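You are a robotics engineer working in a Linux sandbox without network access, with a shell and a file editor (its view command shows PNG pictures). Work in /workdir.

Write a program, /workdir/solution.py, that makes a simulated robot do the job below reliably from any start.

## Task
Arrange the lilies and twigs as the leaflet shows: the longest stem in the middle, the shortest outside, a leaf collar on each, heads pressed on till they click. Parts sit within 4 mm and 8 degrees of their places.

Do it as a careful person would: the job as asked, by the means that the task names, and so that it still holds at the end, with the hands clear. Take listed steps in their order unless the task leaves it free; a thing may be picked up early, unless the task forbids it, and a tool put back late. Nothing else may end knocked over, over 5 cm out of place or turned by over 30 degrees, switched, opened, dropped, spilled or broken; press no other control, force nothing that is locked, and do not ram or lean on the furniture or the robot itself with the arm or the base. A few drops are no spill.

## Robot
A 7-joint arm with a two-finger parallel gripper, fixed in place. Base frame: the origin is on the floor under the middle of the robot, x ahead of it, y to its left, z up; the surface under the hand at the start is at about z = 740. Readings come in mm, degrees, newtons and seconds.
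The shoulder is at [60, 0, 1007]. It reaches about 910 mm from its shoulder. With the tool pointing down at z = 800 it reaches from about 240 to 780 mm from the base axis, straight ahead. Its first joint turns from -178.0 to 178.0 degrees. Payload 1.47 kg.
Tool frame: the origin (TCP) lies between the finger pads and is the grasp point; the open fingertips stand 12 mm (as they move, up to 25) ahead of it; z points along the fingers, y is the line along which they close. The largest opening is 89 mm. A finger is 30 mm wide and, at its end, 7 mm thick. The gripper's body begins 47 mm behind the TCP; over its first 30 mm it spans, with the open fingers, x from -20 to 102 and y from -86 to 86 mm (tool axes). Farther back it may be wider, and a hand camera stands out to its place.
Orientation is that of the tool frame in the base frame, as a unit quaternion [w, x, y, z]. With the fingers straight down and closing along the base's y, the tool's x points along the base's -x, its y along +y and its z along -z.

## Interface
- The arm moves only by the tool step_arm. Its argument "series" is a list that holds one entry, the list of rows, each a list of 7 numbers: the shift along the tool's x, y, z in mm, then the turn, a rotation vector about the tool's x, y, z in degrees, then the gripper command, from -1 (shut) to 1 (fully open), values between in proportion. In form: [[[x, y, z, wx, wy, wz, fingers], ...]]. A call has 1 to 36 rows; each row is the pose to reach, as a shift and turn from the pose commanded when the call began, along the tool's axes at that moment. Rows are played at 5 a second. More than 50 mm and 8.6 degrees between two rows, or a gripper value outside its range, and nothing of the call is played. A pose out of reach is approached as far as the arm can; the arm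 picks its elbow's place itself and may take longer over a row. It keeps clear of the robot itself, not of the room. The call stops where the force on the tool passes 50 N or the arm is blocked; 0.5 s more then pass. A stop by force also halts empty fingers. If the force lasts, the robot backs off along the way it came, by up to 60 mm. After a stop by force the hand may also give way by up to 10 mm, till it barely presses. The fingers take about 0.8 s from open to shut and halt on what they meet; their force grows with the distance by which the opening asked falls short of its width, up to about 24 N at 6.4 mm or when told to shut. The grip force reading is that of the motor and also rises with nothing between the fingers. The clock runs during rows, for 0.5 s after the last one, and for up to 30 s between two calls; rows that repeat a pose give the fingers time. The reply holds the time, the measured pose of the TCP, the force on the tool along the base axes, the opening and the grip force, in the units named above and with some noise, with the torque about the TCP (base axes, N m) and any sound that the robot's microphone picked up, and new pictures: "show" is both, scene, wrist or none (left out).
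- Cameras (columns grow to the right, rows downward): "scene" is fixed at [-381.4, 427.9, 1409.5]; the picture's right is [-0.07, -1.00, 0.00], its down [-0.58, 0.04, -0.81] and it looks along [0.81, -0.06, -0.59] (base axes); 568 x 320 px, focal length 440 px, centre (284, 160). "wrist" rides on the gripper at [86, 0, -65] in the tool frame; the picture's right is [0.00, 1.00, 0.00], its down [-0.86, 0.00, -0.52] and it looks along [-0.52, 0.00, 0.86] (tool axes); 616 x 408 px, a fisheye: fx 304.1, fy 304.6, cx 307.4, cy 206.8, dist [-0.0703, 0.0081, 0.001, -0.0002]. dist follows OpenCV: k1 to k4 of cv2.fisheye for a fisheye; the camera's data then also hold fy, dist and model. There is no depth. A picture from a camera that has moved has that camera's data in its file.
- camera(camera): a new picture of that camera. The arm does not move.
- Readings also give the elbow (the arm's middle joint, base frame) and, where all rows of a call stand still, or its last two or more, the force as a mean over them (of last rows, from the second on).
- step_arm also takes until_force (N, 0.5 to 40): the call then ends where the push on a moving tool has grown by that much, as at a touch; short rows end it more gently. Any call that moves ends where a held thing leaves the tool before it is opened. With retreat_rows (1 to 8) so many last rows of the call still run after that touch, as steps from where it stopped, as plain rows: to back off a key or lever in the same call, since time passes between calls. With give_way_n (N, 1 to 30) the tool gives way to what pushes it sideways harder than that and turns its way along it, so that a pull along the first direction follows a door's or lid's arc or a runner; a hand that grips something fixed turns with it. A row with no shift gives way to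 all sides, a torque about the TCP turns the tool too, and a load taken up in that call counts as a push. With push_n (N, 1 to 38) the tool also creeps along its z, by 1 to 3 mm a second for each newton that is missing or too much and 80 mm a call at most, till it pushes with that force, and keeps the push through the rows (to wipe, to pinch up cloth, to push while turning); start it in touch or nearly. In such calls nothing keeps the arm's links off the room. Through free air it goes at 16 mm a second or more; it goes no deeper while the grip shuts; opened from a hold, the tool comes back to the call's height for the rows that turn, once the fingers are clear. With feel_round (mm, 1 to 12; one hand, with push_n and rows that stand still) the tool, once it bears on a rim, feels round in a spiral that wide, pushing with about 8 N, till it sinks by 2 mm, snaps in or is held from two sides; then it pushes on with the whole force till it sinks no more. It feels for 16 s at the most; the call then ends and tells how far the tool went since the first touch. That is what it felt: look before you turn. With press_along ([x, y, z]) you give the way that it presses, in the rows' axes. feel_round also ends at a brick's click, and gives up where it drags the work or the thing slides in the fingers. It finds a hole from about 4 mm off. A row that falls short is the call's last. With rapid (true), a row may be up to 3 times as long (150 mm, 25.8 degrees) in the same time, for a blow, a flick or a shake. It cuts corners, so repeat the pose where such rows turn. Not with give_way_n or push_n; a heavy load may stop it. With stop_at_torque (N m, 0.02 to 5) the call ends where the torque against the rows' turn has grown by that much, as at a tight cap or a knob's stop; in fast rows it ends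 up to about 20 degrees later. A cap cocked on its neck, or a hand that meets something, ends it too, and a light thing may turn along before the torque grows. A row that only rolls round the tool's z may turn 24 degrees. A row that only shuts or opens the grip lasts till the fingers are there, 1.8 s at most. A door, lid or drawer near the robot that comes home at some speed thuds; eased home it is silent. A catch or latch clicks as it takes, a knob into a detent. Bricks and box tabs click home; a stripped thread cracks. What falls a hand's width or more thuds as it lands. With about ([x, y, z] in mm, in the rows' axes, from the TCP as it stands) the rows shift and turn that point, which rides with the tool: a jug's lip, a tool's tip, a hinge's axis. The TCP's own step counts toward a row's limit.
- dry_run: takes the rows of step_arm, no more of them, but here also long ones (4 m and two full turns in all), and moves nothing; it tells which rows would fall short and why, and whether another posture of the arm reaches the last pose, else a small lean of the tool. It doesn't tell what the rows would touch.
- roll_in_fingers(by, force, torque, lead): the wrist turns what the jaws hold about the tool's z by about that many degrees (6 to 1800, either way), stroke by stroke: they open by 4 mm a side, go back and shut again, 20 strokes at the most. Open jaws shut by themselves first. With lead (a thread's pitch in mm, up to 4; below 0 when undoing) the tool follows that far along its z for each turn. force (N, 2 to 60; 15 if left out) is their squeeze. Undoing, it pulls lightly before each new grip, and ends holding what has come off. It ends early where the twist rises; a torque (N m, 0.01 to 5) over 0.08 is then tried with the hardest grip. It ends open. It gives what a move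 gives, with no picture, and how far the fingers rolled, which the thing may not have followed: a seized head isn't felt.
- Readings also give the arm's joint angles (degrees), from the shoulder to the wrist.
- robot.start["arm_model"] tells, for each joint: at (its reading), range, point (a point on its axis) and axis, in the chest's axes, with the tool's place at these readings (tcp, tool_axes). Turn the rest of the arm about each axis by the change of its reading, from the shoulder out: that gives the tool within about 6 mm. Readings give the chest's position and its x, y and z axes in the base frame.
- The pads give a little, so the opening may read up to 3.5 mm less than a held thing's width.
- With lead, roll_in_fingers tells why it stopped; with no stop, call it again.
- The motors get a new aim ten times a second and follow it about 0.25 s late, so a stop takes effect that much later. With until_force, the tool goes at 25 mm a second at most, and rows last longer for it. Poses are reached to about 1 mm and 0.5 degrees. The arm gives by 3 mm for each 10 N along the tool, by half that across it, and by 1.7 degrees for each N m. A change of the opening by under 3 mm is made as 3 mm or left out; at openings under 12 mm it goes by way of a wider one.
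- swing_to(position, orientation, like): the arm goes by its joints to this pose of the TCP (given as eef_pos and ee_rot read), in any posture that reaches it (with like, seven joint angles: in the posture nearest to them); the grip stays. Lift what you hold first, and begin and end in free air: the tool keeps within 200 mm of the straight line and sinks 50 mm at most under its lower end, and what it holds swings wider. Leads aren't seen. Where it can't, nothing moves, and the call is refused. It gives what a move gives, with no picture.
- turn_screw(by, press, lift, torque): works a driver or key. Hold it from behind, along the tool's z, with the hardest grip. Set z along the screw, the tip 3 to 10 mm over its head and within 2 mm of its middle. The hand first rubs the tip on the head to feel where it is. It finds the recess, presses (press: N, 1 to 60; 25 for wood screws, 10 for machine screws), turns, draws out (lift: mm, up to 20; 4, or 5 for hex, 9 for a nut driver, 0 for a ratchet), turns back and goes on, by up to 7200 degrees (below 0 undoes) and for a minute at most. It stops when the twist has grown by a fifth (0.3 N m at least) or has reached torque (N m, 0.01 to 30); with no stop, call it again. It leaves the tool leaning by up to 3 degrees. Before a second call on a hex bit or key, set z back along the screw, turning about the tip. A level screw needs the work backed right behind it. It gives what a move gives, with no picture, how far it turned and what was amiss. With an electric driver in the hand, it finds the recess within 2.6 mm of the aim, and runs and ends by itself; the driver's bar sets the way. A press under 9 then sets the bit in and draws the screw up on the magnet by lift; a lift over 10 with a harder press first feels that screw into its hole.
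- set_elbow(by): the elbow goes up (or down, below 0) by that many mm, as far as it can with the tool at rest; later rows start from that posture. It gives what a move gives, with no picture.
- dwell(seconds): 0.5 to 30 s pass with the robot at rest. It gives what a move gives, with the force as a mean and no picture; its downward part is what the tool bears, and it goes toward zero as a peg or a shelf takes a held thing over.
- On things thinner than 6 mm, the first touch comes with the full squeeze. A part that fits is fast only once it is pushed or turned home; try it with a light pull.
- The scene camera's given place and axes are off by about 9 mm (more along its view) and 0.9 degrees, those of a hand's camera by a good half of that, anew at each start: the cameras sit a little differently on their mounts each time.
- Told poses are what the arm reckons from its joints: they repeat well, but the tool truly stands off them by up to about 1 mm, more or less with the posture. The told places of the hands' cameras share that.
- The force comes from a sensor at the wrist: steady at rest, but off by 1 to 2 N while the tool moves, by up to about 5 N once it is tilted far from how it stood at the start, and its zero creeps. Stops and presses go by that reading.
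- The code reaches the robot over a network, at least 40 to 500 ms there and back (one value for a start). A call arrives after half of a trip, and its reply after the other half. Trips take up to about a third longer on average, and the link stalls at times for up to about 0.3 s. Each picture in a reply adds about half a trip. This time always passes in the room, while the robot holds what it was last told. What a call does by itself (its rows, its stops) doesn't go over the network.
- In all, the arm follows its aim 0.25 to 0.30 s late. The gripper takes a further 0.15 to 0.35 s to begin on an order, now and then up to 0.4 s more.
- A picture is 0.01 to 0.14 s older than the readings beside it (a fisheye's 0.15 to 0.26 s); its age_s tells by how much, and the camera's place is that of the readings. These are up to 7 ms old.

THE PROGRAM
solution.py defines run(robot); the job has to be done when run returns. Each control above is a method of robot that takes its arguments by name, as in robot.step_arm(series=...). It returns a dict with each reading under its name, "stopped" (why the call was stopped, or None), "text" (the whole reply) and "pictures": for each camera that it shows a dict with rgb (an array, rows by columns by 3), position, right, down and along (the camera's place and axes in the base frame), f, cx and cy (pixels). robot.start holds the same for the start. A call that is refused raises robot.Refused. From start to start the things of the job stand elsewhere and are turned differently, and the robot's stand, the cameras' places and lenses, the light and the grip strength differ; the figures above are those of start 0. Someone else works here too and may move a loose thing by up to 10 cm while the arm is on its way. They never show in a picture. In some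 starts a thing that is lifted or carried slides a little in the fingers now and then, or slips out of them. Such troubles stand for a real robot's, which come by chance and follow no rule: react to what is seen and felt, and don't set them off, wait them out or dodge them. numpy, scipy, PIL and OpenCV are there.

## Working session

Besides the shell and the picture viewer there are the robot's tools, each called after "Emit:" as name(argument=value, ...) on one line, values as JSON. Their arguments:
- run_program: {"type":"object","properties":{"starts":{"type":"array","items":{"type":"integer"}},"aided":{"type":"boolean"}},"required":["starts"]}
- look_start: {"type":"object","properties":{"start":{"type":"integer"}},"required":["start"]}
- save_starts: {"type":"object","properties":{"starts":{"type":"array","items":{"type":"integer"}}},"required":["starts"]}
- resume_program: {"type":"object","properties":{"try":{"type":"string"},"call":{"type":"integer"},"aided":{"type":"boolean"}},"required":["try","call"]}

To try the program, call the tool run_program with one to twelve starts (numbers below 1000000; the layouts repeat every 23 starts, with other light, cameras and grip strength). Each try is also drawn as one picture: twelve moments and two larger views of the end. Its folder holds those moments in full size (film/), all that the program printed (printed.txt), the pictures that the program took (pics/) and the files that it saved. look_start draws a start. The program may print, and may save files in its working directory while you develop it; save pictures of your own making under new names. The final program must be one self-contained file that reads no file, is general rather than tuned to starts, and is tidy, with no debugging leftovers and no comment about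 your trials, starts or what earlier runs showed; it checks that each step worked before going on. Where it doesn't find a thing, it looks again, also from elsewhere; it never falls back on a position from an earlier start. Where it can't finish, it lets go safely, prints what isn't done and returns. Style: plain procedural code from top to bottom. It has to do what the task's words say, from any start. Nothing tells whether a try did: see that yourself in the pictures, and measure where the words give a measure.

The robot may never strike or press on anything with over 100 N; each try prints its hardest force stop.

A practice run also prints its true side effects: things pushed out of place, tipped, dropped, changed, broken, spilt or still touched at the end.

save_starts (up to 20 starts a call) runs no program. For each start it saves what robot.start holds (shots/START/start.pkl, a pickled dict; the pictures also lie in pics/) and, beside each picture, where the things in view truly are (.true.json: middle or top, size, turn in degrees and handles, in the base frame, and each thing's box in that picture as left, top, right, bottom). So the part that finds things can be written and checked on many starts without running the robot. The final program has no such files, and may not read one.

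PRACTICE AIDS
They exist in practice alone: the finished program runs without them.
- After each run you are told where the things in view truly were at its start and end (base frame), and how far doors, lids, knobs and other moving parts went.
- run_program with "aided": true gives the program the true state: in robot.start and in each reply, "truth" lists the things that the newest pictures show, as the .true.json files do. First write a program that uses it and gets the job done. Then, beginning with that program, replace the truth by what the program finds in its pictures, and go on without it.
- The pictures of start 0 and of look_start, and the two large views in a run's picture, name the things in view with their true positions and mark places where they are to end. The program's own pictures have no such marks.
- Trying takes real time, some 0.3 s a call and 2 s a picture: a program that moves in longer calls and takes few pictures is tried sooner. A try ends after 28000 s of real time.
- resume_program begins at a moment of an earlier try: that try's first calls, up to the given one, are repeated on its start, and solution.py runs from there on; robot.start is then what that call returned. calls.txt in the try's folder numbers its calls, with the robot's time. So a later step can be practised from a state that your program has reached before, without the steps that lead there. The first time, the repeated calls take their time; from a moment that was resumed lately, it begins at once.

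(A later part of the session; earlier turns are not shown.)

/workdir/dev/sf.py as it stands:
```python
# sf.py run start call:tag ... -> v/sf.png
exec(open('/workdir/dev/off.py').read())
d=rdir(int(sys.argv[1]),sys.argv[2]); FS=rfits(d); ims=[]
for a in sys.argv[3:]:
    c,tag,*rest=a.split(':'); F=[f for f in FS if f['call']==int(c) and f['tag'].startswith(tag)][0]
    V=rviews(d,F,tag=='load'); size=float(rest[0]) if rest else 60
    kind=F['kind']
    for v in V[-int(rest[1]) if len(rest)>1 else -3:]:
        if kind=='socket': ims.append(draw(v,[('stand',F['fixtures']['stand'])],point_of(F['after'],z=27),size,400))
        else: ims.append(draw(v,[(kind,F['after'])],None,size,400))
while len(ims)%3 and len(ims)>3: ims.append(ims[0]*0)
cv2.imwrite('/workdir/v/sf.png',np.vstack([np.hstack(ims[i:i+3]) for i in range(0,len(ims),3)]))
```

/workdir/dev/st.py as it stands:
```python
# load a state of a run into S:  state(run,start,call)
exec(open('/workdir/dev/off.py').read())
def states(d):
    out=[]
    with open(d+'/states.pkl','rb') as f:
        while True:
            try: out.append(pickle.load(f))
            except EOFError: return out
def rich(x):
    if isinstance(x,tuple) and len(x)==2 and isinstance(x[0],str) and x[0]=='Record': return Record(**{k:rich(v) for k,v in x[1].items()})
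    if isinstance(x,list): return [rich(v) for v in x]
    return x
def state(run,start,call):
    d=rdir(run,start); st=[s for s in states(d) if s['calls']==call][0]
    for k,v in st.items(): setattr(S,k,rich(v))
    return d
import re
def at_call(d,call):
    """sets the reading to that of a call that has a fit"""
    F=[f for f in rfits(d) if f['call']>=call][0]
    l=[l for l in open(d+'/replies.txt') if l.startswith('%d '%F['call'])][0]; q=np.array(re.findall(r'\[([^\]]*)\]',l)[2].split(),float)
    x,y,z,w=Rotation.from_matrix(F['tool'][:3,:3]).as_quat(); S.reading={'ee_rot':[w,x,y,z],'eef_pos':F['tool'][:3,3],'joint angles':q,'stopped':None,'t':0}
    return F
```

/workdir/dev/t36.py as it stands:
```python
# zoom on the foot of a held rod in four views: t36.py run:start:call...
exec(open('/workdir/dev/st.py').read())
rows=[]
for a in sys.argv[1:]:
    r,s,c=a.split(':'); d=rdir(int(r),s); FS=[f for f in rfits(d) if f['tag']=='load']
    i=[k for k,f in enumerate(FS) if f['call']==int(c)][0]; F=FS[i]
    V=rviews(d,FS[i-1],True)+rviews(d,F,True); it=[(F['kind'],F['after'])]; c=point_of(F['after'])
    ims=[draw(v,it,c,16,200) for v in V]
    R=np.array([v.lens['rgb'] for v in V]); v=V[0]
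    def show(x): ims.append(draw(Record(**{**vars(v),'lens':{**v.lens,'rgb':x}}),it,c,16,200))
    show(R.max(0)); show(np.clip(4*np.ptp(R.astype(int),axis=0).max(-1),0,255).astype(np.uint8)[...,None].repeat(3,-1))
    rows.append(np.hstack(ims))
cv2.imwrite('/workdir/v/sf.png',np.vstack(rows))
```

```bash
cd /workdir && python dev/t36.py 34:136:390 && cp v/sf.png v/a.png && python dev/sf.py 34 136 387:load:70:1 390:load:70 && python -c "
import cv2,numpy as np
cv2.imwrite('/workdir/v/sf.png',np.vstack([cv2.imread('/workdir/v/a.png'),cv2.imread('/workdir/v/sf.png')]))"
```

```text
(no output)
```

View /workdir/v/sf.png

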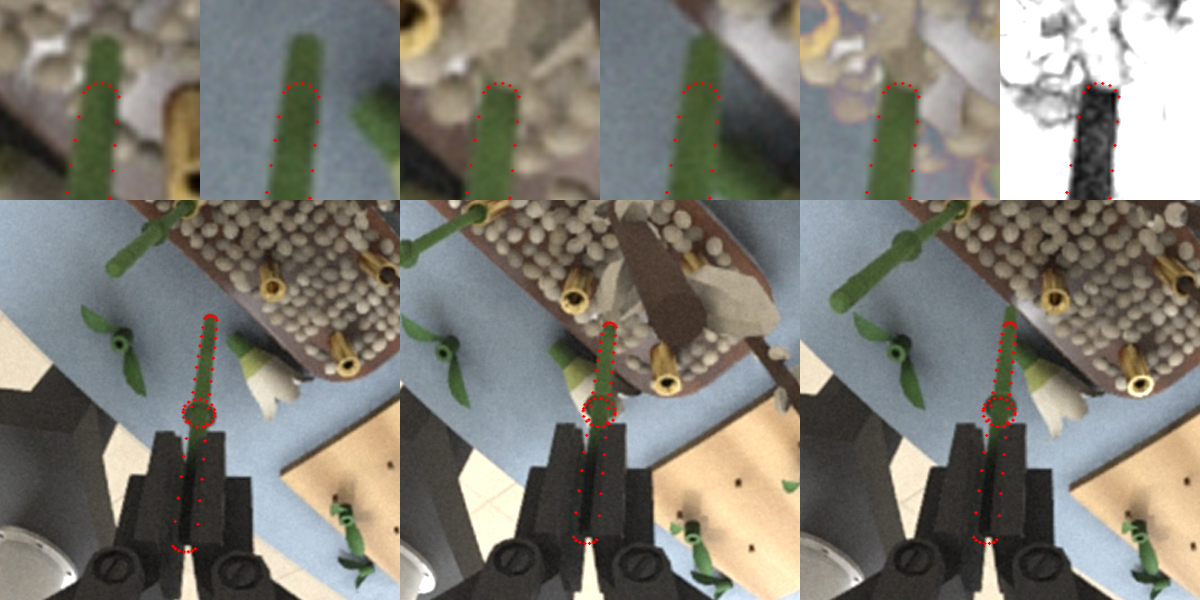

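```bash
cd /workdir && R=runs/034_start136/replies.txt; sed -n '36,40p;880,893p' $R | sed 's/  */ /g' | cut -c1-250;  L=runs/034_start136/log.txt; a=$(grep -n "call 856 " $L | head -1| cut -d: -f1); sed -n "$a,+42p" $L | sed 's/array//g; s/  */ /g' | cut -c1-200 | grep -v "^=== \|found"
```

```text
35 131.3 [360.1, 239.7, 822.9] [-0.3, -0.2, 0.1] 62.1 0.2 [ 14. 3. 7. 145. 56. 50. -15.] None []
36 133.7 [357.6, 244.5, 817.9] [0.1, -0.4, -0.1] 62.1 0.1 [ 15. 4. 8. 145. 57. 48. -15.] None []
37 136.8 [350.3, 265.4, 791.0] [0.0, -0.3, 0.0] 62.1 0.0 [ 17. 9. 10. 144. 63. 43. -18.] None []
38 138.9 [353.8, 268.5, 798.7] [0.8, 3.4, 15.6] 30.1 28.0 [ 17. 8. 10. 144. 63. 44. -18.] None []
39 142.0 [353.9, 268.6, 798.7] [0.1, -0.3, 0.0] 62.1 0.1 [ 17. 8. 10. 144. 63. 44. -18.] None []
879 2564.7 [531.7, 356.8, 782.3] [-0.1, -1.0, 3.6] 5.1 26.6 [ 35. 34. 6. 103. -27. 41. 91.] None []
880 2567.8 [531.2, 356.1, 835.2] [0.0, -0.9, 0.3] 5.1 26.1 [ 34. 29. 8. 102. -24. 47. 88.] None []
881 2578.8 [583.5, 390.8, 924.9] [0.5, -0.7, 0.2] 5.1 26.5 [ 35. 35. 8. 77. -21. 65. 81.] None []
882 2582.4 [235.5, 505.5, 1156.4] [0.3, -0.6, 0.3] 5.1 26.5 [ 58. 13. 21. 71. -13. 94. 101.] None []
883 2587.5 [-35.3, 345.5, 1297.4] [0.5, -0.7, 0.2] 5.1 26.4 [ 59. 45. 138. 58. -64. 149. 161.] None []
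884 2588.6 [-35.3, 345.5, 1299.6] [0.5, -0.6, 0.5] 5.1 26.6 [ 59. 45. 138. 57. -65. 149. 160.] None []
885 2590.7 [-35.3, 345.5, 1299.6] [0.6, -0.6, 0.3] 5.1 26.3 [ 59. 45. 138. 57. -64. 149. 160.] None []
886 2591.7 [-35.3, 345.5, 1299.6] [0.5, -0.5, 0.3] 5.1 26.9 [ 59. 45. 138. 57. -64. 149. 160.] None []
887 2593.4 [-35.3, 345.5, 1299.6] [0.5, -0.5, 0.3] 5.1 26.3 [ 59. 45. 138. 57. -64. 149. 160.] None []
888 2594.3 [-35.3, 345.5, 1299.6] [0.6, -0.5, 0.2] 5.1 27.0 [ 59. 45. 138. 57. -64. 149. 160.] None []
889 2596.2 [-35.3, 345.5, 1299.6] [0.5, -0.5, 0.3] 5.1 26.8 [ 59. 45. 138. 57. -64. 149. 160.] None []
890 2597.1 [-35.3, 345.6, 1299.6] [0.5, -0.5, 0.4] 5.1 26.8 [ 59. 45. 138. 57. -64. 149. 160.] None []
891 2599.4 [-35.3, 345.5, 1299.6] [0.5, -0.5, 0.3] 5.1 26.8 [ 59. 45. 138. 57. -64. 149. 160.] None []
892 2600.3 [-35.3, 345.5, 1299.6] [0.6, -0.5, 0.1] 5.1 26.3 [ 59. 45. 138. 57. -64. 149. 160.] None []
plan medium [348.8 369.4 780.7] n 0 None
plan twig [453.2 403.4 749.9] n 0 None
plan twig [453.2 403.4 749.9] n 1 (([200., 8., 100., 0., 2.]), '149+19', ([ 43.9, 26.9, -1.5, 102.7, -17. , 47.7, 84.4]))
 fit part twig #870 p274 d [ -0.2 0.3 0.2 -0. 0.2 -13.5] score 0.58 ERR [-0.2 -0.7 -0.3] tilt 86/86 yaw -122/-121.0
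plan twig [453.3 403.2 749.6] n 1 (([100., 10., 80., 0., 1.]), '165+16', ([44.6, 42.6, 0. , 75.3, 2.8, 77.1, 76.2]))
 fit part twig #873 p275 d [ 0.1 0. 0.1 0.3 -0. 17.6] score 0.55 ERR [-0.1 -0.7 0.3] tilt 86/86 yaw -121/-121.0
plan twig [453.4 403.1 750.1] n 1 (([200., 8., 100., 0., 2.]), '169+18', ([ 43.7, 26.9, -1.1, 102.8, -17.6, 47.7, 85.1]))
 fit part twig #876 p276 d [-0. 0. -0. 0.3 -0. 14. ] score 0.58 ERR [-0.2 -0.7 0.8] tilt 86/86 yaw -120/-121.0
plan twig [453.3 403.2 750.6] n 1 (([200., 8., 100., 0., 1.]), '134+21', ([ 43.5, 26.8, -0.7, 102.9, -18.2, 47.7, 85.7]))
gap 5.1 8 [ 0.8 -0.4 -2. 0.1 0.2 -0.1]
hub [ 93.8 -14. 23.3 87. 0. 106. 125.7]
TROUBLE the arm did not get where it was sent 
TROUBLE the arm did not get where it was sent 
TROUBLE the arm did not get where it was sent 
TROUBLE the arm did not get where it was sent 
TROUBLE the arm did not get where it was sent 
untwist [ 58.9 44.7 138. 56.9 -64.5 149.3 160.4] [ 92.3 40.1 1.1 72.7 10.1 66.5 -83.6]
hub [ 92.4 -14. 1.3 87. 0. 106. -84.5]
untwist [ 58.9 44.7 138. 56.9 -64.5 149.3 160.4] [ 92.4 -9. 1.3 74.2 -0.1 113.7 -84.4]
hub [ 91.1 -14. 0. 87. 0. 106. 0. ]
untwist [ 58.9 44.7 138. 56.9 -64.5 149.3 160.4] [ 91.1 -9. -0. 74.2 -0. 113.7 0. ]
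hub [ 95.8 -14. 0. 87. 0. 106. 0. ]
untwist [ 58.9 44.7 138. 56.9 -64.5 149.3 160.4] [ 95.8 -9. -0. 74.2 -0. 113.7 0. ]
TROUBLE there is no free way to the next place 
TROUBLE the arm did not get where it was sent 
TROUBLE the arm did not get where it was sent 
TROUBLE the arm did not get where it was sent 
```

```bash
cd /workdir && cat src/p4*.py
```

```text
# ---------------------------------------------------------------- finding things

GOOD_MATCH = {"collar": 0.52, **dict.fromkeys(HEADS, 0.42), **dict.fromkeys(RODS, 0.38)}
SURE_MATCH = {**GOOD_MATCH, "collar": 0.7}    # a collar looks much the same when upside down
FAIR_MATCH, POOR_MATCH = 0.32, 0.19


def level_grid(centre, radius, pitch, height):
    steps = np.arange(-radius, radius + 1, pitch)
    return vectors(centre[0] + steps[None], centre[1] + steps[:, None], height)


def in_rectangle(points, rectangle, margin=0):
    x0, y0, x1, y1 = np.add(rectangle, [-margin, -margin, margin, margin])
    x, y = points[..., 0], points[..., 1]
    return (x > x0) & (x < x1) & (y > y0) & (y < y1)


def over_fixture(name, points, margin=0):
    return in_rectangle(apply(inv(S.fixtures[name]), points), FOOTPRINTS[name], margin)


def depth_in(polygon, points, walls_only=False):
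    """How far inside a convex polygon the points lie, seen from above.

    Only edges that the robot stands well inside of can have a wall along them."""
    inward = unit((np.roll(polygon, -1, 0) - polygon)[:, ::-1] * [-1, 1])
    base = -(inward * polygon).sum(1)
    chosen = base > (300 if walls_only else -np.inf)
    return (points[..., :2] @ inward[chosen].T + base[chosen]).min(-1, initial=1000)


def hull_of(points):
    hull = cv2.convexHull(np.ascontiguousarray(points[:, :2], np.float32))
    return cv2.approxPolyDP(hull, 8, True)[:, 0].astype(float)


def find_table(views):
    """The outline of the table top."""
    grid = level_grid((400, 0), 1200, 10, S.table)
    top = (seen_colour(views, grid, TABLE) > 0.7) & (norm(grid[..., :2], axis=-1) > 170)
    top = cv2.morphologyEx(top.astype(np.uint8), cv2.MORPH_OPEN, np.ones((3, 3)))
    count, labels = cv2.connectedComponents(cv2.dilate(top, np.ones((11, 11))))
    if count < 2:
        raise Trouble("the table was not seen")
    return hull_of(grid[(labels == np.bincount(labels[top > 0]).argmax()) & (top > 0)])


def support_height(points, margin=0):
    """The height of what lies under these points."""
    height = np.full(points.shape[:-1], float(S.table))
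    for name in set(S.fixtures) - {"leaflet"}:
        height[over_fixture(name, points, margin)] = S.table + HEIGHTS[name]
    return height


def find_fixture(name, views, centre, radius, needed=0.4):
    """The pose of the board, the rack, the stand or the leaflet, or None."""
    colour, rise, box = {"board": (WOOD, 12, FOOTPRINTS[name]), "rack": (WOOD, 30, FOOTPRINTS[name]),
                         "stand": (THING, 30, FOOTPRINTS[name]),
                         "leaflet": (THING, 0, (-210, 0, 210, 70))}[name]
    grid = level_grid(centre, radius + 240, 6, S.table + rise)
    shown = seen_colour(views, grid, colour, unseen=0.4) - 0.4
    shown[depth_in(S.outline, grid) < 10] = -0.2
    for other in set(S.fixtures) - {name}:
        shown[over_fixture(other, grid, 8)] = -0.2
    cells, best = level_grid((0, 0), 240, 6, 0), (-np.inf, None)
    for yaw in range(0, 360 if name == "leaflet" else 180, 5):
        local = apply(turn(z=-yaw), cells)
        inside = in_rectangle(local, box)
        band = in_rectangle(local, box, 24) & ~inside
        if name == "leaflet":
            band &= local[..., 1] < box[3]
        score = cv2.filter2D(shown, -1, inside / inside.sum() - band / band.sum())[40:-40, 40:-40]
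        if score.max() > best[0]:
            x, y, _ = grid[40:-40, 40:-40].reshape(-1, 3)[score.argmax()]
            best = score.max(), shift(x, y, S.table) @ turn(z=yaw)
    views = best_views(views, best[1][:3, 3], 6)
    if not views:
        return None
    poses = [fit(SHAPES[name], best[1] @ turn(z=flip), views, (5, 5, 0, 0, 0, 2))
             for flip in ((0, 180) if name in ("stand", "board") else (0,))]
    scores = np.array([match(SHAPES[name], pose, views)[0] for pose in poses])
    if scores.max() < needed:
        return None
    if name == "board":
        pegs = PEGS[:, None] + vectors(*combinations([-2, 0, 2], [-2, 0, 2], [-2]))
        scores = [np.median(seen_colour(views, apply(pose, pegs), BARK).max(1)) for pose in poses]
    return poses[np.argmax(scores)]


def place_of(part):
    """The pose of a part; one that is in place rides with the stand."""
    return part.pose if part.step is None else S.fixtures["stand"] @ part.pose


def carry(parts, change):
    for part in parts:
        part.pose = change @ part.pose


def middle_of(part):
    return point_of(place_of(part), z=SHAPES[part.kind].middle)


def hull_points(kind, pose):
    balls = SHAPES[kind].balls
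    return apply(pose, (balls[:, None, :3] + balls[:, None, 3:] * np.vstack(
        [np.eye(3), -np.eye(3)])).reshape(-1, 3))


def without(views, parts):
    """The views with these parts marked as unknown."""
    return [blank_out(view, [hull_points(part.kind, place_of(part)) for part in parts])
            for view in views]


def pieces_of(kind, pose):
    """Convex point sets that together cover a part closely, each with its colour."""
    if kind in RODS:
        return [(hull_points(kind, pose), BARK if kind == "twig" else GREEN)]
    return [(apply(pose, patch), GREEN if colour == PLANT else colour)
            for patch, colour in SHAPES[kind].patches]


def unconfused(views, part):
    """The views with what of other parts hides this one, or has its colour, marked as unknown."""
    colours, middle = {colour for _, colour in pieces_of(part.kind, np.eye(4))}, middle_of(part)
    pieces = [piece for other in all_but(part) for piece in pieces_of(other.kind, place_of(other))]

    def confusing(eye):
        return [points for points, colour in pieces if apply(inv(eye), points)[:, 2].min() > 0 and (
            colour in colours or norm(points - eye[:3, 3], axis=1).min() < norm(middle - eye[:3, 3]))]

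    return [blank_out(view, confusing(eye_of(view))) for view in views]


def all_but(part):
    return [other for other in S.parts if other is not part]


def can_rest(kind, pose):
    """Whether a part could rest like this: in a hole of the rack, or on something but not in it."""
    if shape_at(kind, pose) is not SHAPES[kind]:
        offsets = (S.fixtures["rack"] @ S.holes - pose)[:, :2, 3]
        return len(S.holes) < len(SOCKETS) or norm(offsets, axis=1).min() < 9
    balls = moved_balls(pose, SHAPES[kind].balls)
    height = (balls[:, 2] - balls[:, 3] - support_height(balls[:, :3])).min()
    return -8 < height < (100 if over_fixture("stand", balls[:, :3], 30).any() else 20)


def settled(kind, pose):
    """A lying rod or head as it would rest on what is under it; a head rests on two petals."""
    shape = SHAPES[kind]
    if kind in HEADS:
        pose = pose @ turn(z=bearing(pose[2, :3]) % 60 - 30)
    balls = moved_balls(pose, shape.balls)
    along = shape.balls[:, 2] - shape.middle
    axis = point_of(pose, z=shape.middle)[2] + along * pose[2, 2]
    needed = support_height(balls[:, :3]) + balls[:, 3] + axis - balls[:, 2]
    slopes = np.linspace(-0.4, 0.4, 161)
    heights = (needed - np.outer(slopes, along)).max(1)
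    x, y, _ = middle = point_of(pose, z=shape.middle)
    tip = np.degrees(np.arcsin(slopes[heights.argmin()]) - np.arcsin(pose[2, 2]))
    return (shift(x, y, heights.min()) @ turn(*(tip * unit(np.cross(pose[:3, 2], UP))))
            @ pose_of(-middle) @ pose)


def refit_lying(kind, pose, views):
    """Fits a lying rod or head again from how it would rest, if the views agree with that."""
    shape, rest = SHAPES[kind], settled(kind, pose)
    if kind in HEADS:
        rest, slack = fit(shape, rest, views, (1.5, 1.5, 1, 2, 2, 4), 12), 0.015
    elif apart(pose @ shift(z=shape.middle), rest @ shift(z=shape.middle))[0] < 4:
        level = shift(z=shape.middle) @ turn(z=bearing(rest[2, :3]))
        rest, slack = fit(shape, rest, views, (0, 1.5, 1.5, 1.5, 0, 0), 8, pivot=level), 0.06
    else:
        return pose
    return rest if match(shape, rest, views)[0] > match(shape, pose, views)[0] - slack else pose


def twig_guesses(pose, views):
    """The likeliest poses of a twig that lies along the line of this pose.

    It looks much the same when it is shifted by a bud or two, or turned end for end."""
    shape, offsets, guesses = SHAPES["twig"], np.arange(-60, 61, 2), []
    for flip in (0, 180):
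        poses = (pose @ shift(z=shape.middle + offsets) @ turn(x=flip)
                 @ turn(z=np.arange(0, 360, 20))[:, None] @ shift(z=-shape.middle))
        scores = np.array([sum(np.nansum(contrast(shape, view, row, row, row[30]) - 0.25, 1)
                               for view in views) for row in poses])
        for _ in range(2):
            spin, k = np.unravel_index(scores.argmax(), scores.shape)
            guesses.append(poses[spin, k])
            scores[:, abs(offsets - offsets[k]) < 10] = -np.inf
    return guesses


def refit(kind, pose, views, spread=3.0, lean=6.0):
    """The pose of a part that is roughly known, and how well it matches there."""
    shape, slide, lying, rough = shape_at(kind, pose), 1, abs(pose[2, 2]) < 0.4, spread > 1.5
    if shape is not SHAPES[kind] and over_fixture("rack", pose[None, :3, 3])[0]:
        x, y, _ = point_of(pose, z=shape.middle + 15)
        pose = shift(x, y, S.table + HEIGHTS["rack"] - RACK_DEPTH) @ turn(z=bearing(pose[:3, 0]))
        slide, lean = 0, 0.6
    elif kind in RODS:
        lean /= 3
    if rough:
        spin = 0 if kind in RODS else 12
        pose = fit(shape, pose, views, (spread, spread, spread * slide, lean, lean, spin), 7, band=3)
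        spread, lean = 1.5, lean / 2 if slide else lean
    spreads = (spread, spread, spread * slide, lean, lean, 0 if kind in STEM_LENGTH else 8)
    guesses, results = [pose], []
    if kind == "twig" and lying and rough:
        guesses = twig_guesses(pose, views)
    elif kind == "twig" and not lying:
        guesses = [max(pose @ turn(z=np.arange(0, 360, 15)), key=lambda p: match(shape, p, views)[0])]
    for pose in guesses:
        pose = fit(shape, pose, views, spreads, 12, trust=0.0005 if slide else 0.003)
        if lying and kind != "collar":
            pose = refit_lying(kind, pose, views)
        results.append((pose, match(shape, pose, views)[0]))
    return max(results, key=lambda result: result[1])


def resting_axes(kind, upright):
    """The ways in which a part may be turned where it rests."""
    if kind in RODS and upright:
        return np.eye(4)[None]
    if kind in RODS:
        yaw, tilt = combinations(np.arange(0, 360, 5), [78, 90, 102])
        return turn(z=yaw) @ turn(y=tilt)
    if kind == "collar" and upright:
        return turn(z=np.arange(0, 180, 15))
    if kind == "collar":
        yaw, roll, tilt = combinations(np.arange(0, 360, 20), [-18, 0, 18], [85, 172])
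        return turn(z=yaw) @ turn(y=roll) @ turn(x=tilt)
    yaw, tilt = combinations(np.arange(0, 360, 15), [60, 76])
    axes = np.vstack([turn(z=yaw) @ turn(y=tilt), turn(x=[0, 180])])
    return np.vstack([axes, axes @ turn(z=30)])


def identify(kind, upright, colour, spot, views):
    """The best pose for a part of this kind that shows this colour at this spot, and its match."""
    shape, steps = shape_at(kind, resting_axes(kind, upright)[0]), np.arange(-2, 3)
    if kind in RODS:
        along = [RACK_DEPTH + 35] if upright else np.arange(0, 2 * shape.middle, 5)
        offsets = shift(*combinations([-2, 0, 2], [-2, 0, 2], along))
    elif colour == GREEN:
        offsets = shift(*combinations(2.5 * steps, 2.5 * steps, 8 + 2.5 * steps))
    else:
        offsets = shift(*combinations(4 * steps, 4 * steps, 44 + 4 * steps))
    trials = []
    for rest in pose_of(spot) @ resting_axes(kind, upright):
        poses = rest @ inv(offsets)
        about = poses[len(poses) // 2]
        score = sum(np.nansum(contrast(shape, view, poses, poses, about, 2.5) - 0.25, 1)
                    for view in views[:4])
        trials.append((score.max(), poses[score.argmax()]))
    trials.sort(key=lambda trial: -trial[0])
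    return max((refit(kind, pose, views) for _, pose in trials[:2]), key=lambda result: result[1])


def credit(kind, pose, views):
    """The most that a match at this pose may count: nothing if the part could not lie like this
    or is mostly out of view, and little for a lying twig that shows no buds."""
    shape = shape_at(kind, pose)
    if not can_rest(kind, pose) or match(shape, pose, views)[1] < 0.25:
        return 0
    score, seen = match(SHAPES["buds"], pose, views) if shape is SHAPES["twig"] else (1, 1)
    return 1.5 * score * (seen > 0.3)


def stem_kind(spot, views):
    """Which of the stems stands at this spot over the rack, by the height at which green ends."""
    def step_at_top(kind):
        top = S.table + HEIGHTS["rack"] - RACK_DEPTH + STEM_LENGTH[kind]
        points = vectors(spot[0], spot[1], top + np.array([[-15, -10, -5, 7, 11, 15]]))
        return sum(np.nan_to_num(sample(view, apply(inv(eye_of(view)), points), [GREEN] * 6)
                                 @ [1, 1, 1, -1, -1, -1])[0] for view in views)
    return max(STEM_LENGTH, key=step_at_top)


def loose_parts(kind):
    return [part for part in S.parts if part.step is None and part.kind == kind]


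def lose(part):
    S.parts.remove(part)
    S.last_seen.append((part.kind, middle_of(part)))


def missing(kind):
    known = S.parts + [S.load] * bool(S.load)
    return sum(step[0] == kind for step in STEPS) - sum(part.kind == kind for part in known)


# What is searched for, the plainest first: kinds, upright, colour, heights, and the blob's size.
SEARCHES = [(("twig",), True, BARK, (12, 25, 35, 52, 68), 1.5),
            (tuple(STEM_LENGTH), True, GREEN, (12, 25, 35, 45, 58), 1.5),
            (("yellow",), False, YELLOW, (18, 30, 46), 10), (("white",), False, WHITE, (18, 30, 46), 10),
            (("collar",), True, GREEN, (8,), 3), (("white",), False, GREEN, (8,), 3),
            (("collar",), False, GREEN, (8,), 3), (("collar",), False, GREEN, (21,), 3),
            (("twig",), False, BARK, (5,), 1.5),
            *[((kind,), False, GREEN, (4,), 1.5) for kind in STEM_LENGTH]]


def blobs(views, grid, wanted, colour, rises, size):
    """How much a blob of this colour and size stands out over each cell, and at what height."""
    shown = np.zeros(grid.shape[:2] + (len(rises),), np.float32)
    cells = cv2.dilate(wanted.astype(np.uint8), np.ones((25, 25))) > 0
    shown[cells] = seen_colour(views, grid[cells][:, None] + np.outer(rises, UP), colour)
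    if colour in (WHITE, YELLOW):
        shown = cv2.morphologyEx(shown, cv2.MORPH_CLOSE, np.ones((7, 7)))
    shown = cv2.GaussianBlur(shown, (0, 0), size / 3) - cv2.GaussianBlur(shown, (0, 0), 8 + size / 3)
    shown = shown.reshape(grid.shape[:2] + (-1,)) * wanted[..., None]
    if colour in (WHITE, YELLOW):
        return shown.max(-1), np.array(rises)[shown.argmax(-1)]
    return shown.mean(-1), np.full(wanted.shape, rises[len(rises) // 2])


def streaks(shown):
    """What of a map lies on straight lines."""
    along, across = [apply(turn(z=np.arange(0, 180, 12))[:, None], level_grid((0, 0), 8, 1, 0))[..., k]
                     for k in (0, 1)]
    kernels = ramp(abs(across), 1, 0) * (abs(along) < 8)
    return np.max([cv2.filter2D(shown, -1, kernel / kernel.sum()) for kernel in kernels], 0)


def find_parts(views, centre, radius):
    """Searches the views round this place for all parts whose whereabouts are not known."""
    grid = level_grid(centre, radius + 40, 3, 0)
    grid[..., 2] = support_height(grid)
    wanted = (depth_in(S.outline, grid) > -10) & (norm((grid - centre)[..., :2], axis=-1) < radius)
    wanted &= ~over_fixture("leaflet", grid) & (norm(grid[..., :2], axis=-1) < 980)
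    views, doubtful = without(views, S.parts), []
    for kinds, upright, colour, rises, size in SEARCHES:
        cells = wanted & over_fixture("rack", grid) if upright and kinds[0] in RODS else wanted
        if not any(map(missing, kinds)) or not cells.any():
            continue
        shown, height = blobs(views, grid, cells, colour, rises, size)
        lying_rod, failures = kinds[0] in RODS and not upright, 0
        if lying_rod:
            shown = np.minimum(shown, 1.3 * streaks(shown))
        while any(map(missing, kinds)) and shown.max() > 0.25 and failures < 6 + 3 * lying_rod:
            cell = np.unravel_index(shown.argmax(), shown.shape)
            spot = grid[cell] + height[cell] * UP
            shown[norm(grid - grid[cell], axis=-1) < 10 + 2 * size] = 0
            near = best_views(views, spot, 5)
            if not near or seen_colour(views, spot + size * np.eye(3)[None], colour).max() < 0.3:
                continue
            kind = stem_kind(spot, best_views(views, spot, 8)) if len(kinds) > 1 else kinds[0]
            pose, score = identify(kind, upright, colour, spot, near)
            log('  found', kind, upright, spot, '%.2f' % score, pose[:3, 2])  #D
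            score = min(score, credit(kind, pose, near))
            part = Record(kind=kind, pose=pose, step=None, failures=0, tried=[], score=score)
            if score > SURE_MATCH[kind] and missing(kind):
                S.parts.append(part)
                views = without(views, [part])
            else:
                doubtful.append(part)
                failures += 1 if score < GOOD_MATCH[kind] else 0.5
                if lying_rod and score < POOR_MATCH:
                    shown[cKDTree(hull_points(kind, pose)[:, :2]).query(grid[..., :2])[0] < 5] = 0
    for part in sorted(doubtful, key=lambda part: -part.score):
        score, seen = match(shape_at(part.kind, part.pose), part.pose, best_views(views, middle_of(part), 5))
        if missing(part.kind) and min(score, part.score) > FAIR_MATCH and seen > 0.3:
            S.parts.append(part)
            views = without(views, [part])
```

```bash
cd /workdir && R=runs/034_start136; ls $R; sed -n '882,886p;893,895p' $R/calls.txt | cut -c1-300; sed -n '892,908p' $R/replies.txt | sed 's/  */ /g' | cut -c1-150;  L=$R/log.txt; a=$(grep -n "call 902 " $L | head -1| cut -d: -f1); sed -n "$a,+16p" $L | sed 's/array//g; s/  */ /g' | cut -c1-250 | grep -v "^=== \|found"; grep -h refused runs/03*/log.txt | cut -c1-260 | head -5
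```

```text
calls.txt
film
film.png
fits.pkl
log.txt
pics
printed.txt
replies.txt
solution.py
states.pkl
world.pkl
882 2582.4 s step_arm
883 2587.5 s step_arm
884 2588.6 s step_arm
885 2590.7 s step_arm
886 2591.7 s step_arm
893 2604.9 s step_arm
894 2607.2 s step_arm
895 2608.1 s step_arm
891 2599.4 [-35.3, 345.5, 1299.6] [0.5, -0.5, 0.3] 5.1 26.8 [ 59. 45. 138. 57. -64. 149. 160.] None []
892 2600.3 [-35.3, 345.5, 1299.6] [0.6, -0.5, 0.1] 5.1 26.3 [ 59. 45. 138. 57. -64. 149. 160.] None []
893 2604.9 [-35.3, 345.5, 1299.6] [0.4, -0.4, 0.3] 5.1 26.4 [ 59. 45. 138. 57. -64. 149. 160.] None []
894 2607.2 [-35.3, 345.5, 1299.6] [0.5, -0.6, 0.3] 5.1 26.6 [ 59. 45. 138. 57. -64. 149. 160.] None []
895 2608.1 [-35.3, 345.5, 1299.6] [0.6, -0.6, 0.1] 5.1 26.4 [ 59. 45. 138. 57. -64. 149. 160.] None []
896 2610.5 [-35.3, 345.5, 1299.6] [0.5, -0.5, 0.1] 5.1 26.7 [ 59. 45. 138. 57. -64. 149. 160.] None []
897 2611.4 [-35.3, 345.5, 1299.6] [0.7, -0.6, 0.2] 5.1 26.7 [ 59. 45. 138. 57. -64. 149. 160.] None []
898 2614.0 [-35.3, 345.5, 1299.6] [0.5, -0.5, 0.3] 5.1 26.3 [ 59. 45. 138. 57. -64. 149. 160.] None []
899 2614.9 [-35.3, 345.5, 1299.6] [0.6, -0.5, 0.3] 5.1 27.2 [ 59. 45. 138. 57. -64. 149. 160.] None []
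900 2617.5 [-35.3, 345.5, 1299.6] [0.8, -0.6, 0.1] 5.1 26.4 [ 59. 45. 138. 57. -64. 149. 160.] None []
901 2618.4 [-35.3, 345.5, 1299.6] [0.6, -0.5, 0.2] 5.1 25.9 [ 59. 45. 138. 57. -64. 149. 160.] None []
902 2620.3 [-35.3, 345.5, 1299.6] [0.7, -0.6, 0.2] 5.1 26.6 [ 59. 45. 138. 57. -64. 149. 160.] None []
903 2621.3 [-35.3, 345.5, 1299.6] [0.5, -0.6, 0.4] 5.1 26.5 [ 59. 45. 138. 57. -64. 149. 160.] None []
904 2626.2 [-35.3, 345.5, 1299.6] [0.5, -0.6, 0.1] 5.1 27.0 [ 59. 45. 138. 57. -64. 149. 160.] None []
905 2629.4 [-34.8, 388.8, 1267.1] [0.9, -0.6, 0.3] 5.1 26.7 [ 54. 47. 131. 62. -61. 140. 122.] None []
906 2631.1 [-28.7, 430.2, 1227.9] [0.4, -0.7, 0.3] 5.1 26.3 [ 48. 47. 121. 66. -56. 130. 81.] None []
907 2632.7 [-16.6, 468.0, 1182.2] [0.4, -0.8, 0.3] 5.1 26.9 [ 45. 50. 115. 70. -55. 123. 43.] None []
hub [ 66.1 -14. 3.5 87. 0. 106. 117.8]
untwist [ 58.9 44.7 138. 56.9 -64.5 149.3 160.4] [ 66.1 -14. 3.5 87. 0. 106. 117.8]
hub [ 63. -14. 0. 87. 0. 106. 0.]
untwist [ 58.9 44.7 138. 56.9 -64.5 149.3 160.4] [ 63. -14. -0. 87. 0. 106. -0.]
hub [ 95.8 -14. 0. 87. 0. 106. 0. ]
untwist [ 58.9 44.7 138. 56.9 -64.5 149.3 160.4] [ 95.8 -9. -0. 74.2 -0. 113.7 0. ]
TROUBLE there is no free way to the next place 
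untwist [ 58.9 44.7 138. 56.9 -64.5 149.3 160.4] [ 29. 69.3 88.5 90. -51.9 88.7 -146.1]
 fit load twig #915 p278 d [-0.9 0.8 -0.8 -1.1 -0.1 0.1] score 0.43 0.43 ERR [1.9 0.5 9.5] tilt 90/85 yaw 174/176.0
plan medium [348.8 369.4 780.7] n 0 None
plan twig [ 80.1 639.5 786.3] n 4 (([49., 6., 80., 0., 0.]), '52+27', ([ 56. , 50.2, 49. , 77.5, -43.2, 60.3, -152.8]))
  refused [  6.6 -54.1 -15.7 123.8 -17.1  99.8 -73.4] [-23.7 -48.8  -8.2 127.3  -8.   92.3 -41.6] it found no way there; nothing moved
  refused [ 58.9  44.7 138.   56.9 -64.5 149.3 160.4] [ 63.7  44.  118.4  59.2 -53.8 137.5 125.5] it found no way there; nothing moved
  refused [ 58.9  44.7 138.   56.9 -64.5 149.3 160.4] [ 63.7  37.  118.5  59.4 -55.3 144.2 125.4] it found no way there; nothing moved
  refused [ 58.9  44.7 138.   56.9 -64.5 149.3 160.4] [ 65.3  34.  110.4  60.4 -51.6 142.2 128.3] it found no way there; nothing moved
  refused [ 58.9  44.7 138.   56.9 -64.5 149.3 160.4] [ 66.3  34.  110.4  60.4 -51.6 142.2 128.3] it found no way there; nothing moved
```

```bash
cd /workdir && W=160 ./lg 34 125 18 18 | grep -v "fit stand\|fit part\|^plan" | head -44; W=160 ./lg 34 131 18 18 | grep -v "fit stand" | head -32
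```

```text
=== step 18 [('white', 2, 0)] call 501 t 1422 real 1317
gap 55.9 56 [-0.2 0.8 -0. 0. -0. 0.3]
 fit load white #520 p182 d [-6.7 -0.1 -1.6 -1. 0.7 -0.9] score 0.47 0.52 ERR [176.1 -13.6 137.7] tilt 1/13 yaw -14/50.0
 fit placed2 long #520 p182 d [0.2 -0.4 0. -1.7 -0.4 -0. ] score 0.83 0.07 ERR [-2.6 2.2 -0.1] tilt 2/0 yaw 17/-87.0
 fit load white #523 p184 d [-0. -0.1 -0.1 0. -1.1 0.2] score 0.52 0.53 ERR [162.4 -17.6 109. ] tilt 1/13 yaw -13/50.0
 fit placed2 long #523 p184 d [-0.1 -0.5 0. -1.6 -0.5 -0. ] score 0.78 0.13 ERR [-3. 1.8 -0. ] tilt 2/0 yaw 17/-87.0
engage [-3.4 0. ] False height 11.8 of 12.5 [-5.0, 1.9, 0.0]
engage [-5. 0.] False height 11.7 of 12.5 [-4.7, 1.6, -0.8]
engage [-1.8 0. ] False height 11.1 of 12.5 [-4.8, 1.8, -0.9]
engage [-4.2 1.4] False height 8.6 of 12.5 [-4.8, 1.8, -0.9]
engage [-4.2 -1.4] False height 10.5 of 12.5 [-5.1, 2.1, 0.2]
engage [-2.6 1.4] True height -5.6 of 12.5 [-4.7, 1.8, -0.8]
TROUBLE the white head does not go in 
=== step 18 [('white', 2, 0)] call 541 t 1505 real 1372
 fit load white #545 p186 d [-1.7 -0.4 1.6 -0.5 11. 0.5] score 0.48 0.55 ERR [129.8 -55.9 112.7] tilt 13/13 yaw -12/50.0
 fit placed2 long #545 p186 d [0.5 -0.5 0. -1.3 -1.7 -0. ] score 0.65 0.13 ERR [-2.9 0.5 -0.1] tilt 4/3 yaw 17/-90.0
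 fit load white #548 p188 d [-0. -0. 0.1 -0.1 0.1 0.1] score 0.47 0.47 ERR [131.9 -43.6 80.1] tilt 3/13 yaw -13/50.0
 fit placed2 long #548 p188 d [0.3 -0.6 0. -1.8 -1.3 -0. ] score 0.74 0.17 ERR [-2.9 1.1 -0.2] tilt 4/3 yaw 17/-90.0
 fit load white #550 p190 d [-0.2 -0. -0. 0.1 -0.2 0. ] score 0.43 0.42 ERR [127.5 -40.4 80.1] tilt 4/13 yaw -13/50.0
 fit placed2 long #550 p190 d [0.9 0.8 0. -0.2 -0.5 0. ] score 0.70 0.15 ERR [-3. 2.1 -0.2] tilt 4/3 yaw 17/-90.0
engage [-3.4 0. ] False height 1.9 of 12.5 [-4.5, 2.1, -0.8]
press True False height -3.1 [-7.1, 4.0, 7.4]
press True False height -5.1 [-9.3, 5.0, 12.6]
press True False height -7.3 [-7.5, 3.7, 15.0]
press True False height -11.0 [-10.7, 5.7, 14.9]
TROUBLE the head did not click 
=== step 18 [('white', 2, 0)] call 558 t 1550 real 1411
 fit load white #564 p192 d [-0. -0.3 6.8 -0.7 23.9 -0.3] score 0.15 0.52 ERR [168.7 -16.6 119.8] tilt 22/13 yaw 110/50.0
 fit placed2 long #564 p192 d [-0.4 1.1 0.1 7.1 2.4 0. ] score 0.79 0.09 ERR [-2. -1.9 -0. ] tilt 3/3 yaw 17/-91.0
 fit load white #568 p194 d [0.2 -0. 0. 0.1 0.1 -0.1] score 0.52 0.52 ERR [157. 1.6 109.5] tilt 4/13 yaw 167/50.0
 fit placed2 long #568 p194 d [-0.7 0.3 0.1 6.4 4. -0. ] score 0.62 0.54 ERR [-0.3 -1.4 0. ] tilt 3/3 yaw 17/-91.0
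 fit load white #571 p196 d [0.8 -0.2 -0.6 0.1 2. 0. ] score 0.67 0.68 ERR [126.7 -35.2 111.1] tilt 3/13 yaw -73/50.0
 fit placed2 long #571 p196 d [-0.3 -0.6 0. -1.9 -0.1 0. ] score 0.89 0.20 ERR [-0.2 -0.1 0.1] tilt 2/3 yaw 17/-91.0
 fit load white #574 p198 d [0.1 0.2 0.6 -0.2 -0.9 0.1] score 0.67 0.65 ERR [135.5 -31.2 80.9] tilt 2/13 yaw -73/50.0
 fit placed2 long #574 p198 d [-0.4 -0.5 0. -0. 0.2 0. ] score 0.94 0.25 ERR [-0.1 -0.4 0.1] tilt 2/3 yaw 17/-91.0
engage [-3.4 0. ] False height -1.2 of 12.5 [-2.9, 0.2, 0.5]
 call 577 None ['heard: snap']
press True True height -2.6 [-2.5, 0.1, 15.5]
upright [-1.6 -2.1 0. ]
 fit placed2 white #583 p200 d [-4.6 2.3 0.7 -0.8 -2.1 4.9] score 0.66 0.80 0.73 4.90 ERR [149.1 -27.4 52.7] tilt 2/13 yaw -68/50.0
=== step 18 [('white', 2, 0)] call 559 t 1604 real 1426
plan white [583.6 -114.5 752.7] n 4 (([61.5, 56. , -35. , 0. , 0. ]), '31+10', ([-34.7, 24.5, -0.9, 114.8, 50.7, 57.3, -129.8]))
 fit part white #567 p193 d [-1.2 -0.7 -0.6 2.6 1.6 34.3] score 0.65 ERR [-0.3 -0.7 -2. ] tilt 78/78 yaw -37/88.0
plan white [582.5 -113.4 751.7] n 0 None
TROUBLE the white head cannot be taken as it lies 
=== step 18 [('white', 2, 0)] call 567 t 1630 real 1439
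plan white [582.5 -113.4 751.7] n 0 None
plan white [582.5 -113.4 751.7] n 25 (([61.5, 49.6, -90. , 0. , 1. ]), '57+36', ([-8.9, 20. , -0.6, 114.5, -17. , 46.9, -56.8]))
 fit part white #572 p195 d [-0.2 0.8 0.5 -0.6 -0.4 -34.6] score 0.51 ERR [-0.2 -1. -0.8] tilt 78/78 yaw -52/88.0
 found white False [573.5 -128.4 758. ] 0.51 [-0.5 -0.8 0.2]
plan white [582.5 -113.7 752.9] n 6 (([61.5, 56. , -90. , 0. , 0. ]), '51+32', ([-9.1, 23.4, -0.4, 107.5, -13.9, 54.6, -59.7]))
 fit part white #575 p196 d [-0.4 -0.1 -0.1 -0.4 -0.4 0.2] score 0.50 ERR [-0.2 -0.7 -0.2] tilt 77/78 yaw -52/88.0
 found white False [573.5 -131.7 758. ] 0.50 [-0.5 -0.8 0.2]
plan white [582.5 -113.4 753.4] n 3 (([61.5, 56. , -90. , 0. , 0. ]), '43+32', ([-8.8, 23.5, -0.4, 107.4, -14.6, 54.8, -59. ]))
gap 47.5 56 [0.9 0.4 -0.1 -0.1 0. -0.1]
TROUBLE the fingers did not close on the white head as planned 
=== step 18 [('white', 2, 0)] call 579 t 1669 real 1474
plan white [582.5 -113.4 753.4] n 5 (([61.5, 56. , -55. , 0. , 0. ]), '28+33', ([-23.6, 18.5, -2.4, 117.9, 32.3, 46.2, -108. ]))
 fit part white #584 p198 d [3.9 3.3 -0.6 4.8 -2.7 7.9] score 0.60 ERR [0.4 -0.3 -2.4] tilt 78/78 yaw -51/83.0
plan white [584.3 -114.1 751.3] n 3 (([61.5, 56. , -55. , 0. , 0. ]), '44+33', ([-20. , 12.1, -3.1, 129.7, 42.4, 31.8, -115.4]))
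 fit part white #587 p199 d [1.5 -1.2 -0.3 -1. -1.5 2.1] score 0.57 ERR [0.5 -0.2 -3.3] tilt 76/78 yaw -52/83.0
plan white [584.3 -114. 750.3] n 3 (([61.5, 56. , -55. , 0. , 1. ]), '36+33', ([-19.2, 10.8, -2.2, 131.8, 40.9, 28.2, -114.2]))
gap 47.9 56 [-0.1 0.1 -0.5 -0.3 -0.1 -0.2]
TROUBLE the fingers did not close on the white head as planned 
=== step 18 [('white', 2, 0)] call 591 t 1699 real 1493
plan white [584.3 -114. 750.3] n 4 (([61.5, 56. , -65. , 0. , 0. ]), '31+33', ([-15.7, 10.7, -1.7, 131.8, 17.4, 24.9, -89.3]))
 fit part white #596 p201 d [-1.6 0.9 -0.3 0.1 2.4 -18.4] score 0.58 ERR [1. -0.9 -2.8] tilt 78/77 yaw -62/91.0
plan white [584.8 -113.7 750.9] n 6 (([61.5, 56. , -65. , 0. , 0. ]), '54+33', ([-23. , 22.7, 0.5, 109.5, 17.6, 52.7, -85.9]))
 fit part white #599 p202 d [-1. 0.1 0.3 0. 1.1 -9.6] score 0.60 ERR [0.8 -1. -2.3] tilt 79/77 yaw -75/91.0
plan white [584.6 -113.8 751.4] n 2 (([61.5, 56. , -75. , 0. , 1. ]), '53+33', ([-20.3, 33.8, 0.1, 90.2, 8.8, 70.9, -75. ]))
 fit part white #602 p203 d [0.1 0.1 0. 0. -0.4 -1. ] score 0.59 ERR [0.8 -1. -2.1] tilt 78/77 yaw -78/91.0
plan white [584.6 -113.8 751.6] n 2 (([61.5, 56. , -75. , 0. , 0. ]), '38+33', ([-20.2, 34.8, 0.1, 88.5, 8.7, 72.6, -74.3]))
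```

```bash
cd /workdir && python dev/sf.py 34 125 523:placed:80:4 548:placed:80:2
```

```text
(no output)
```

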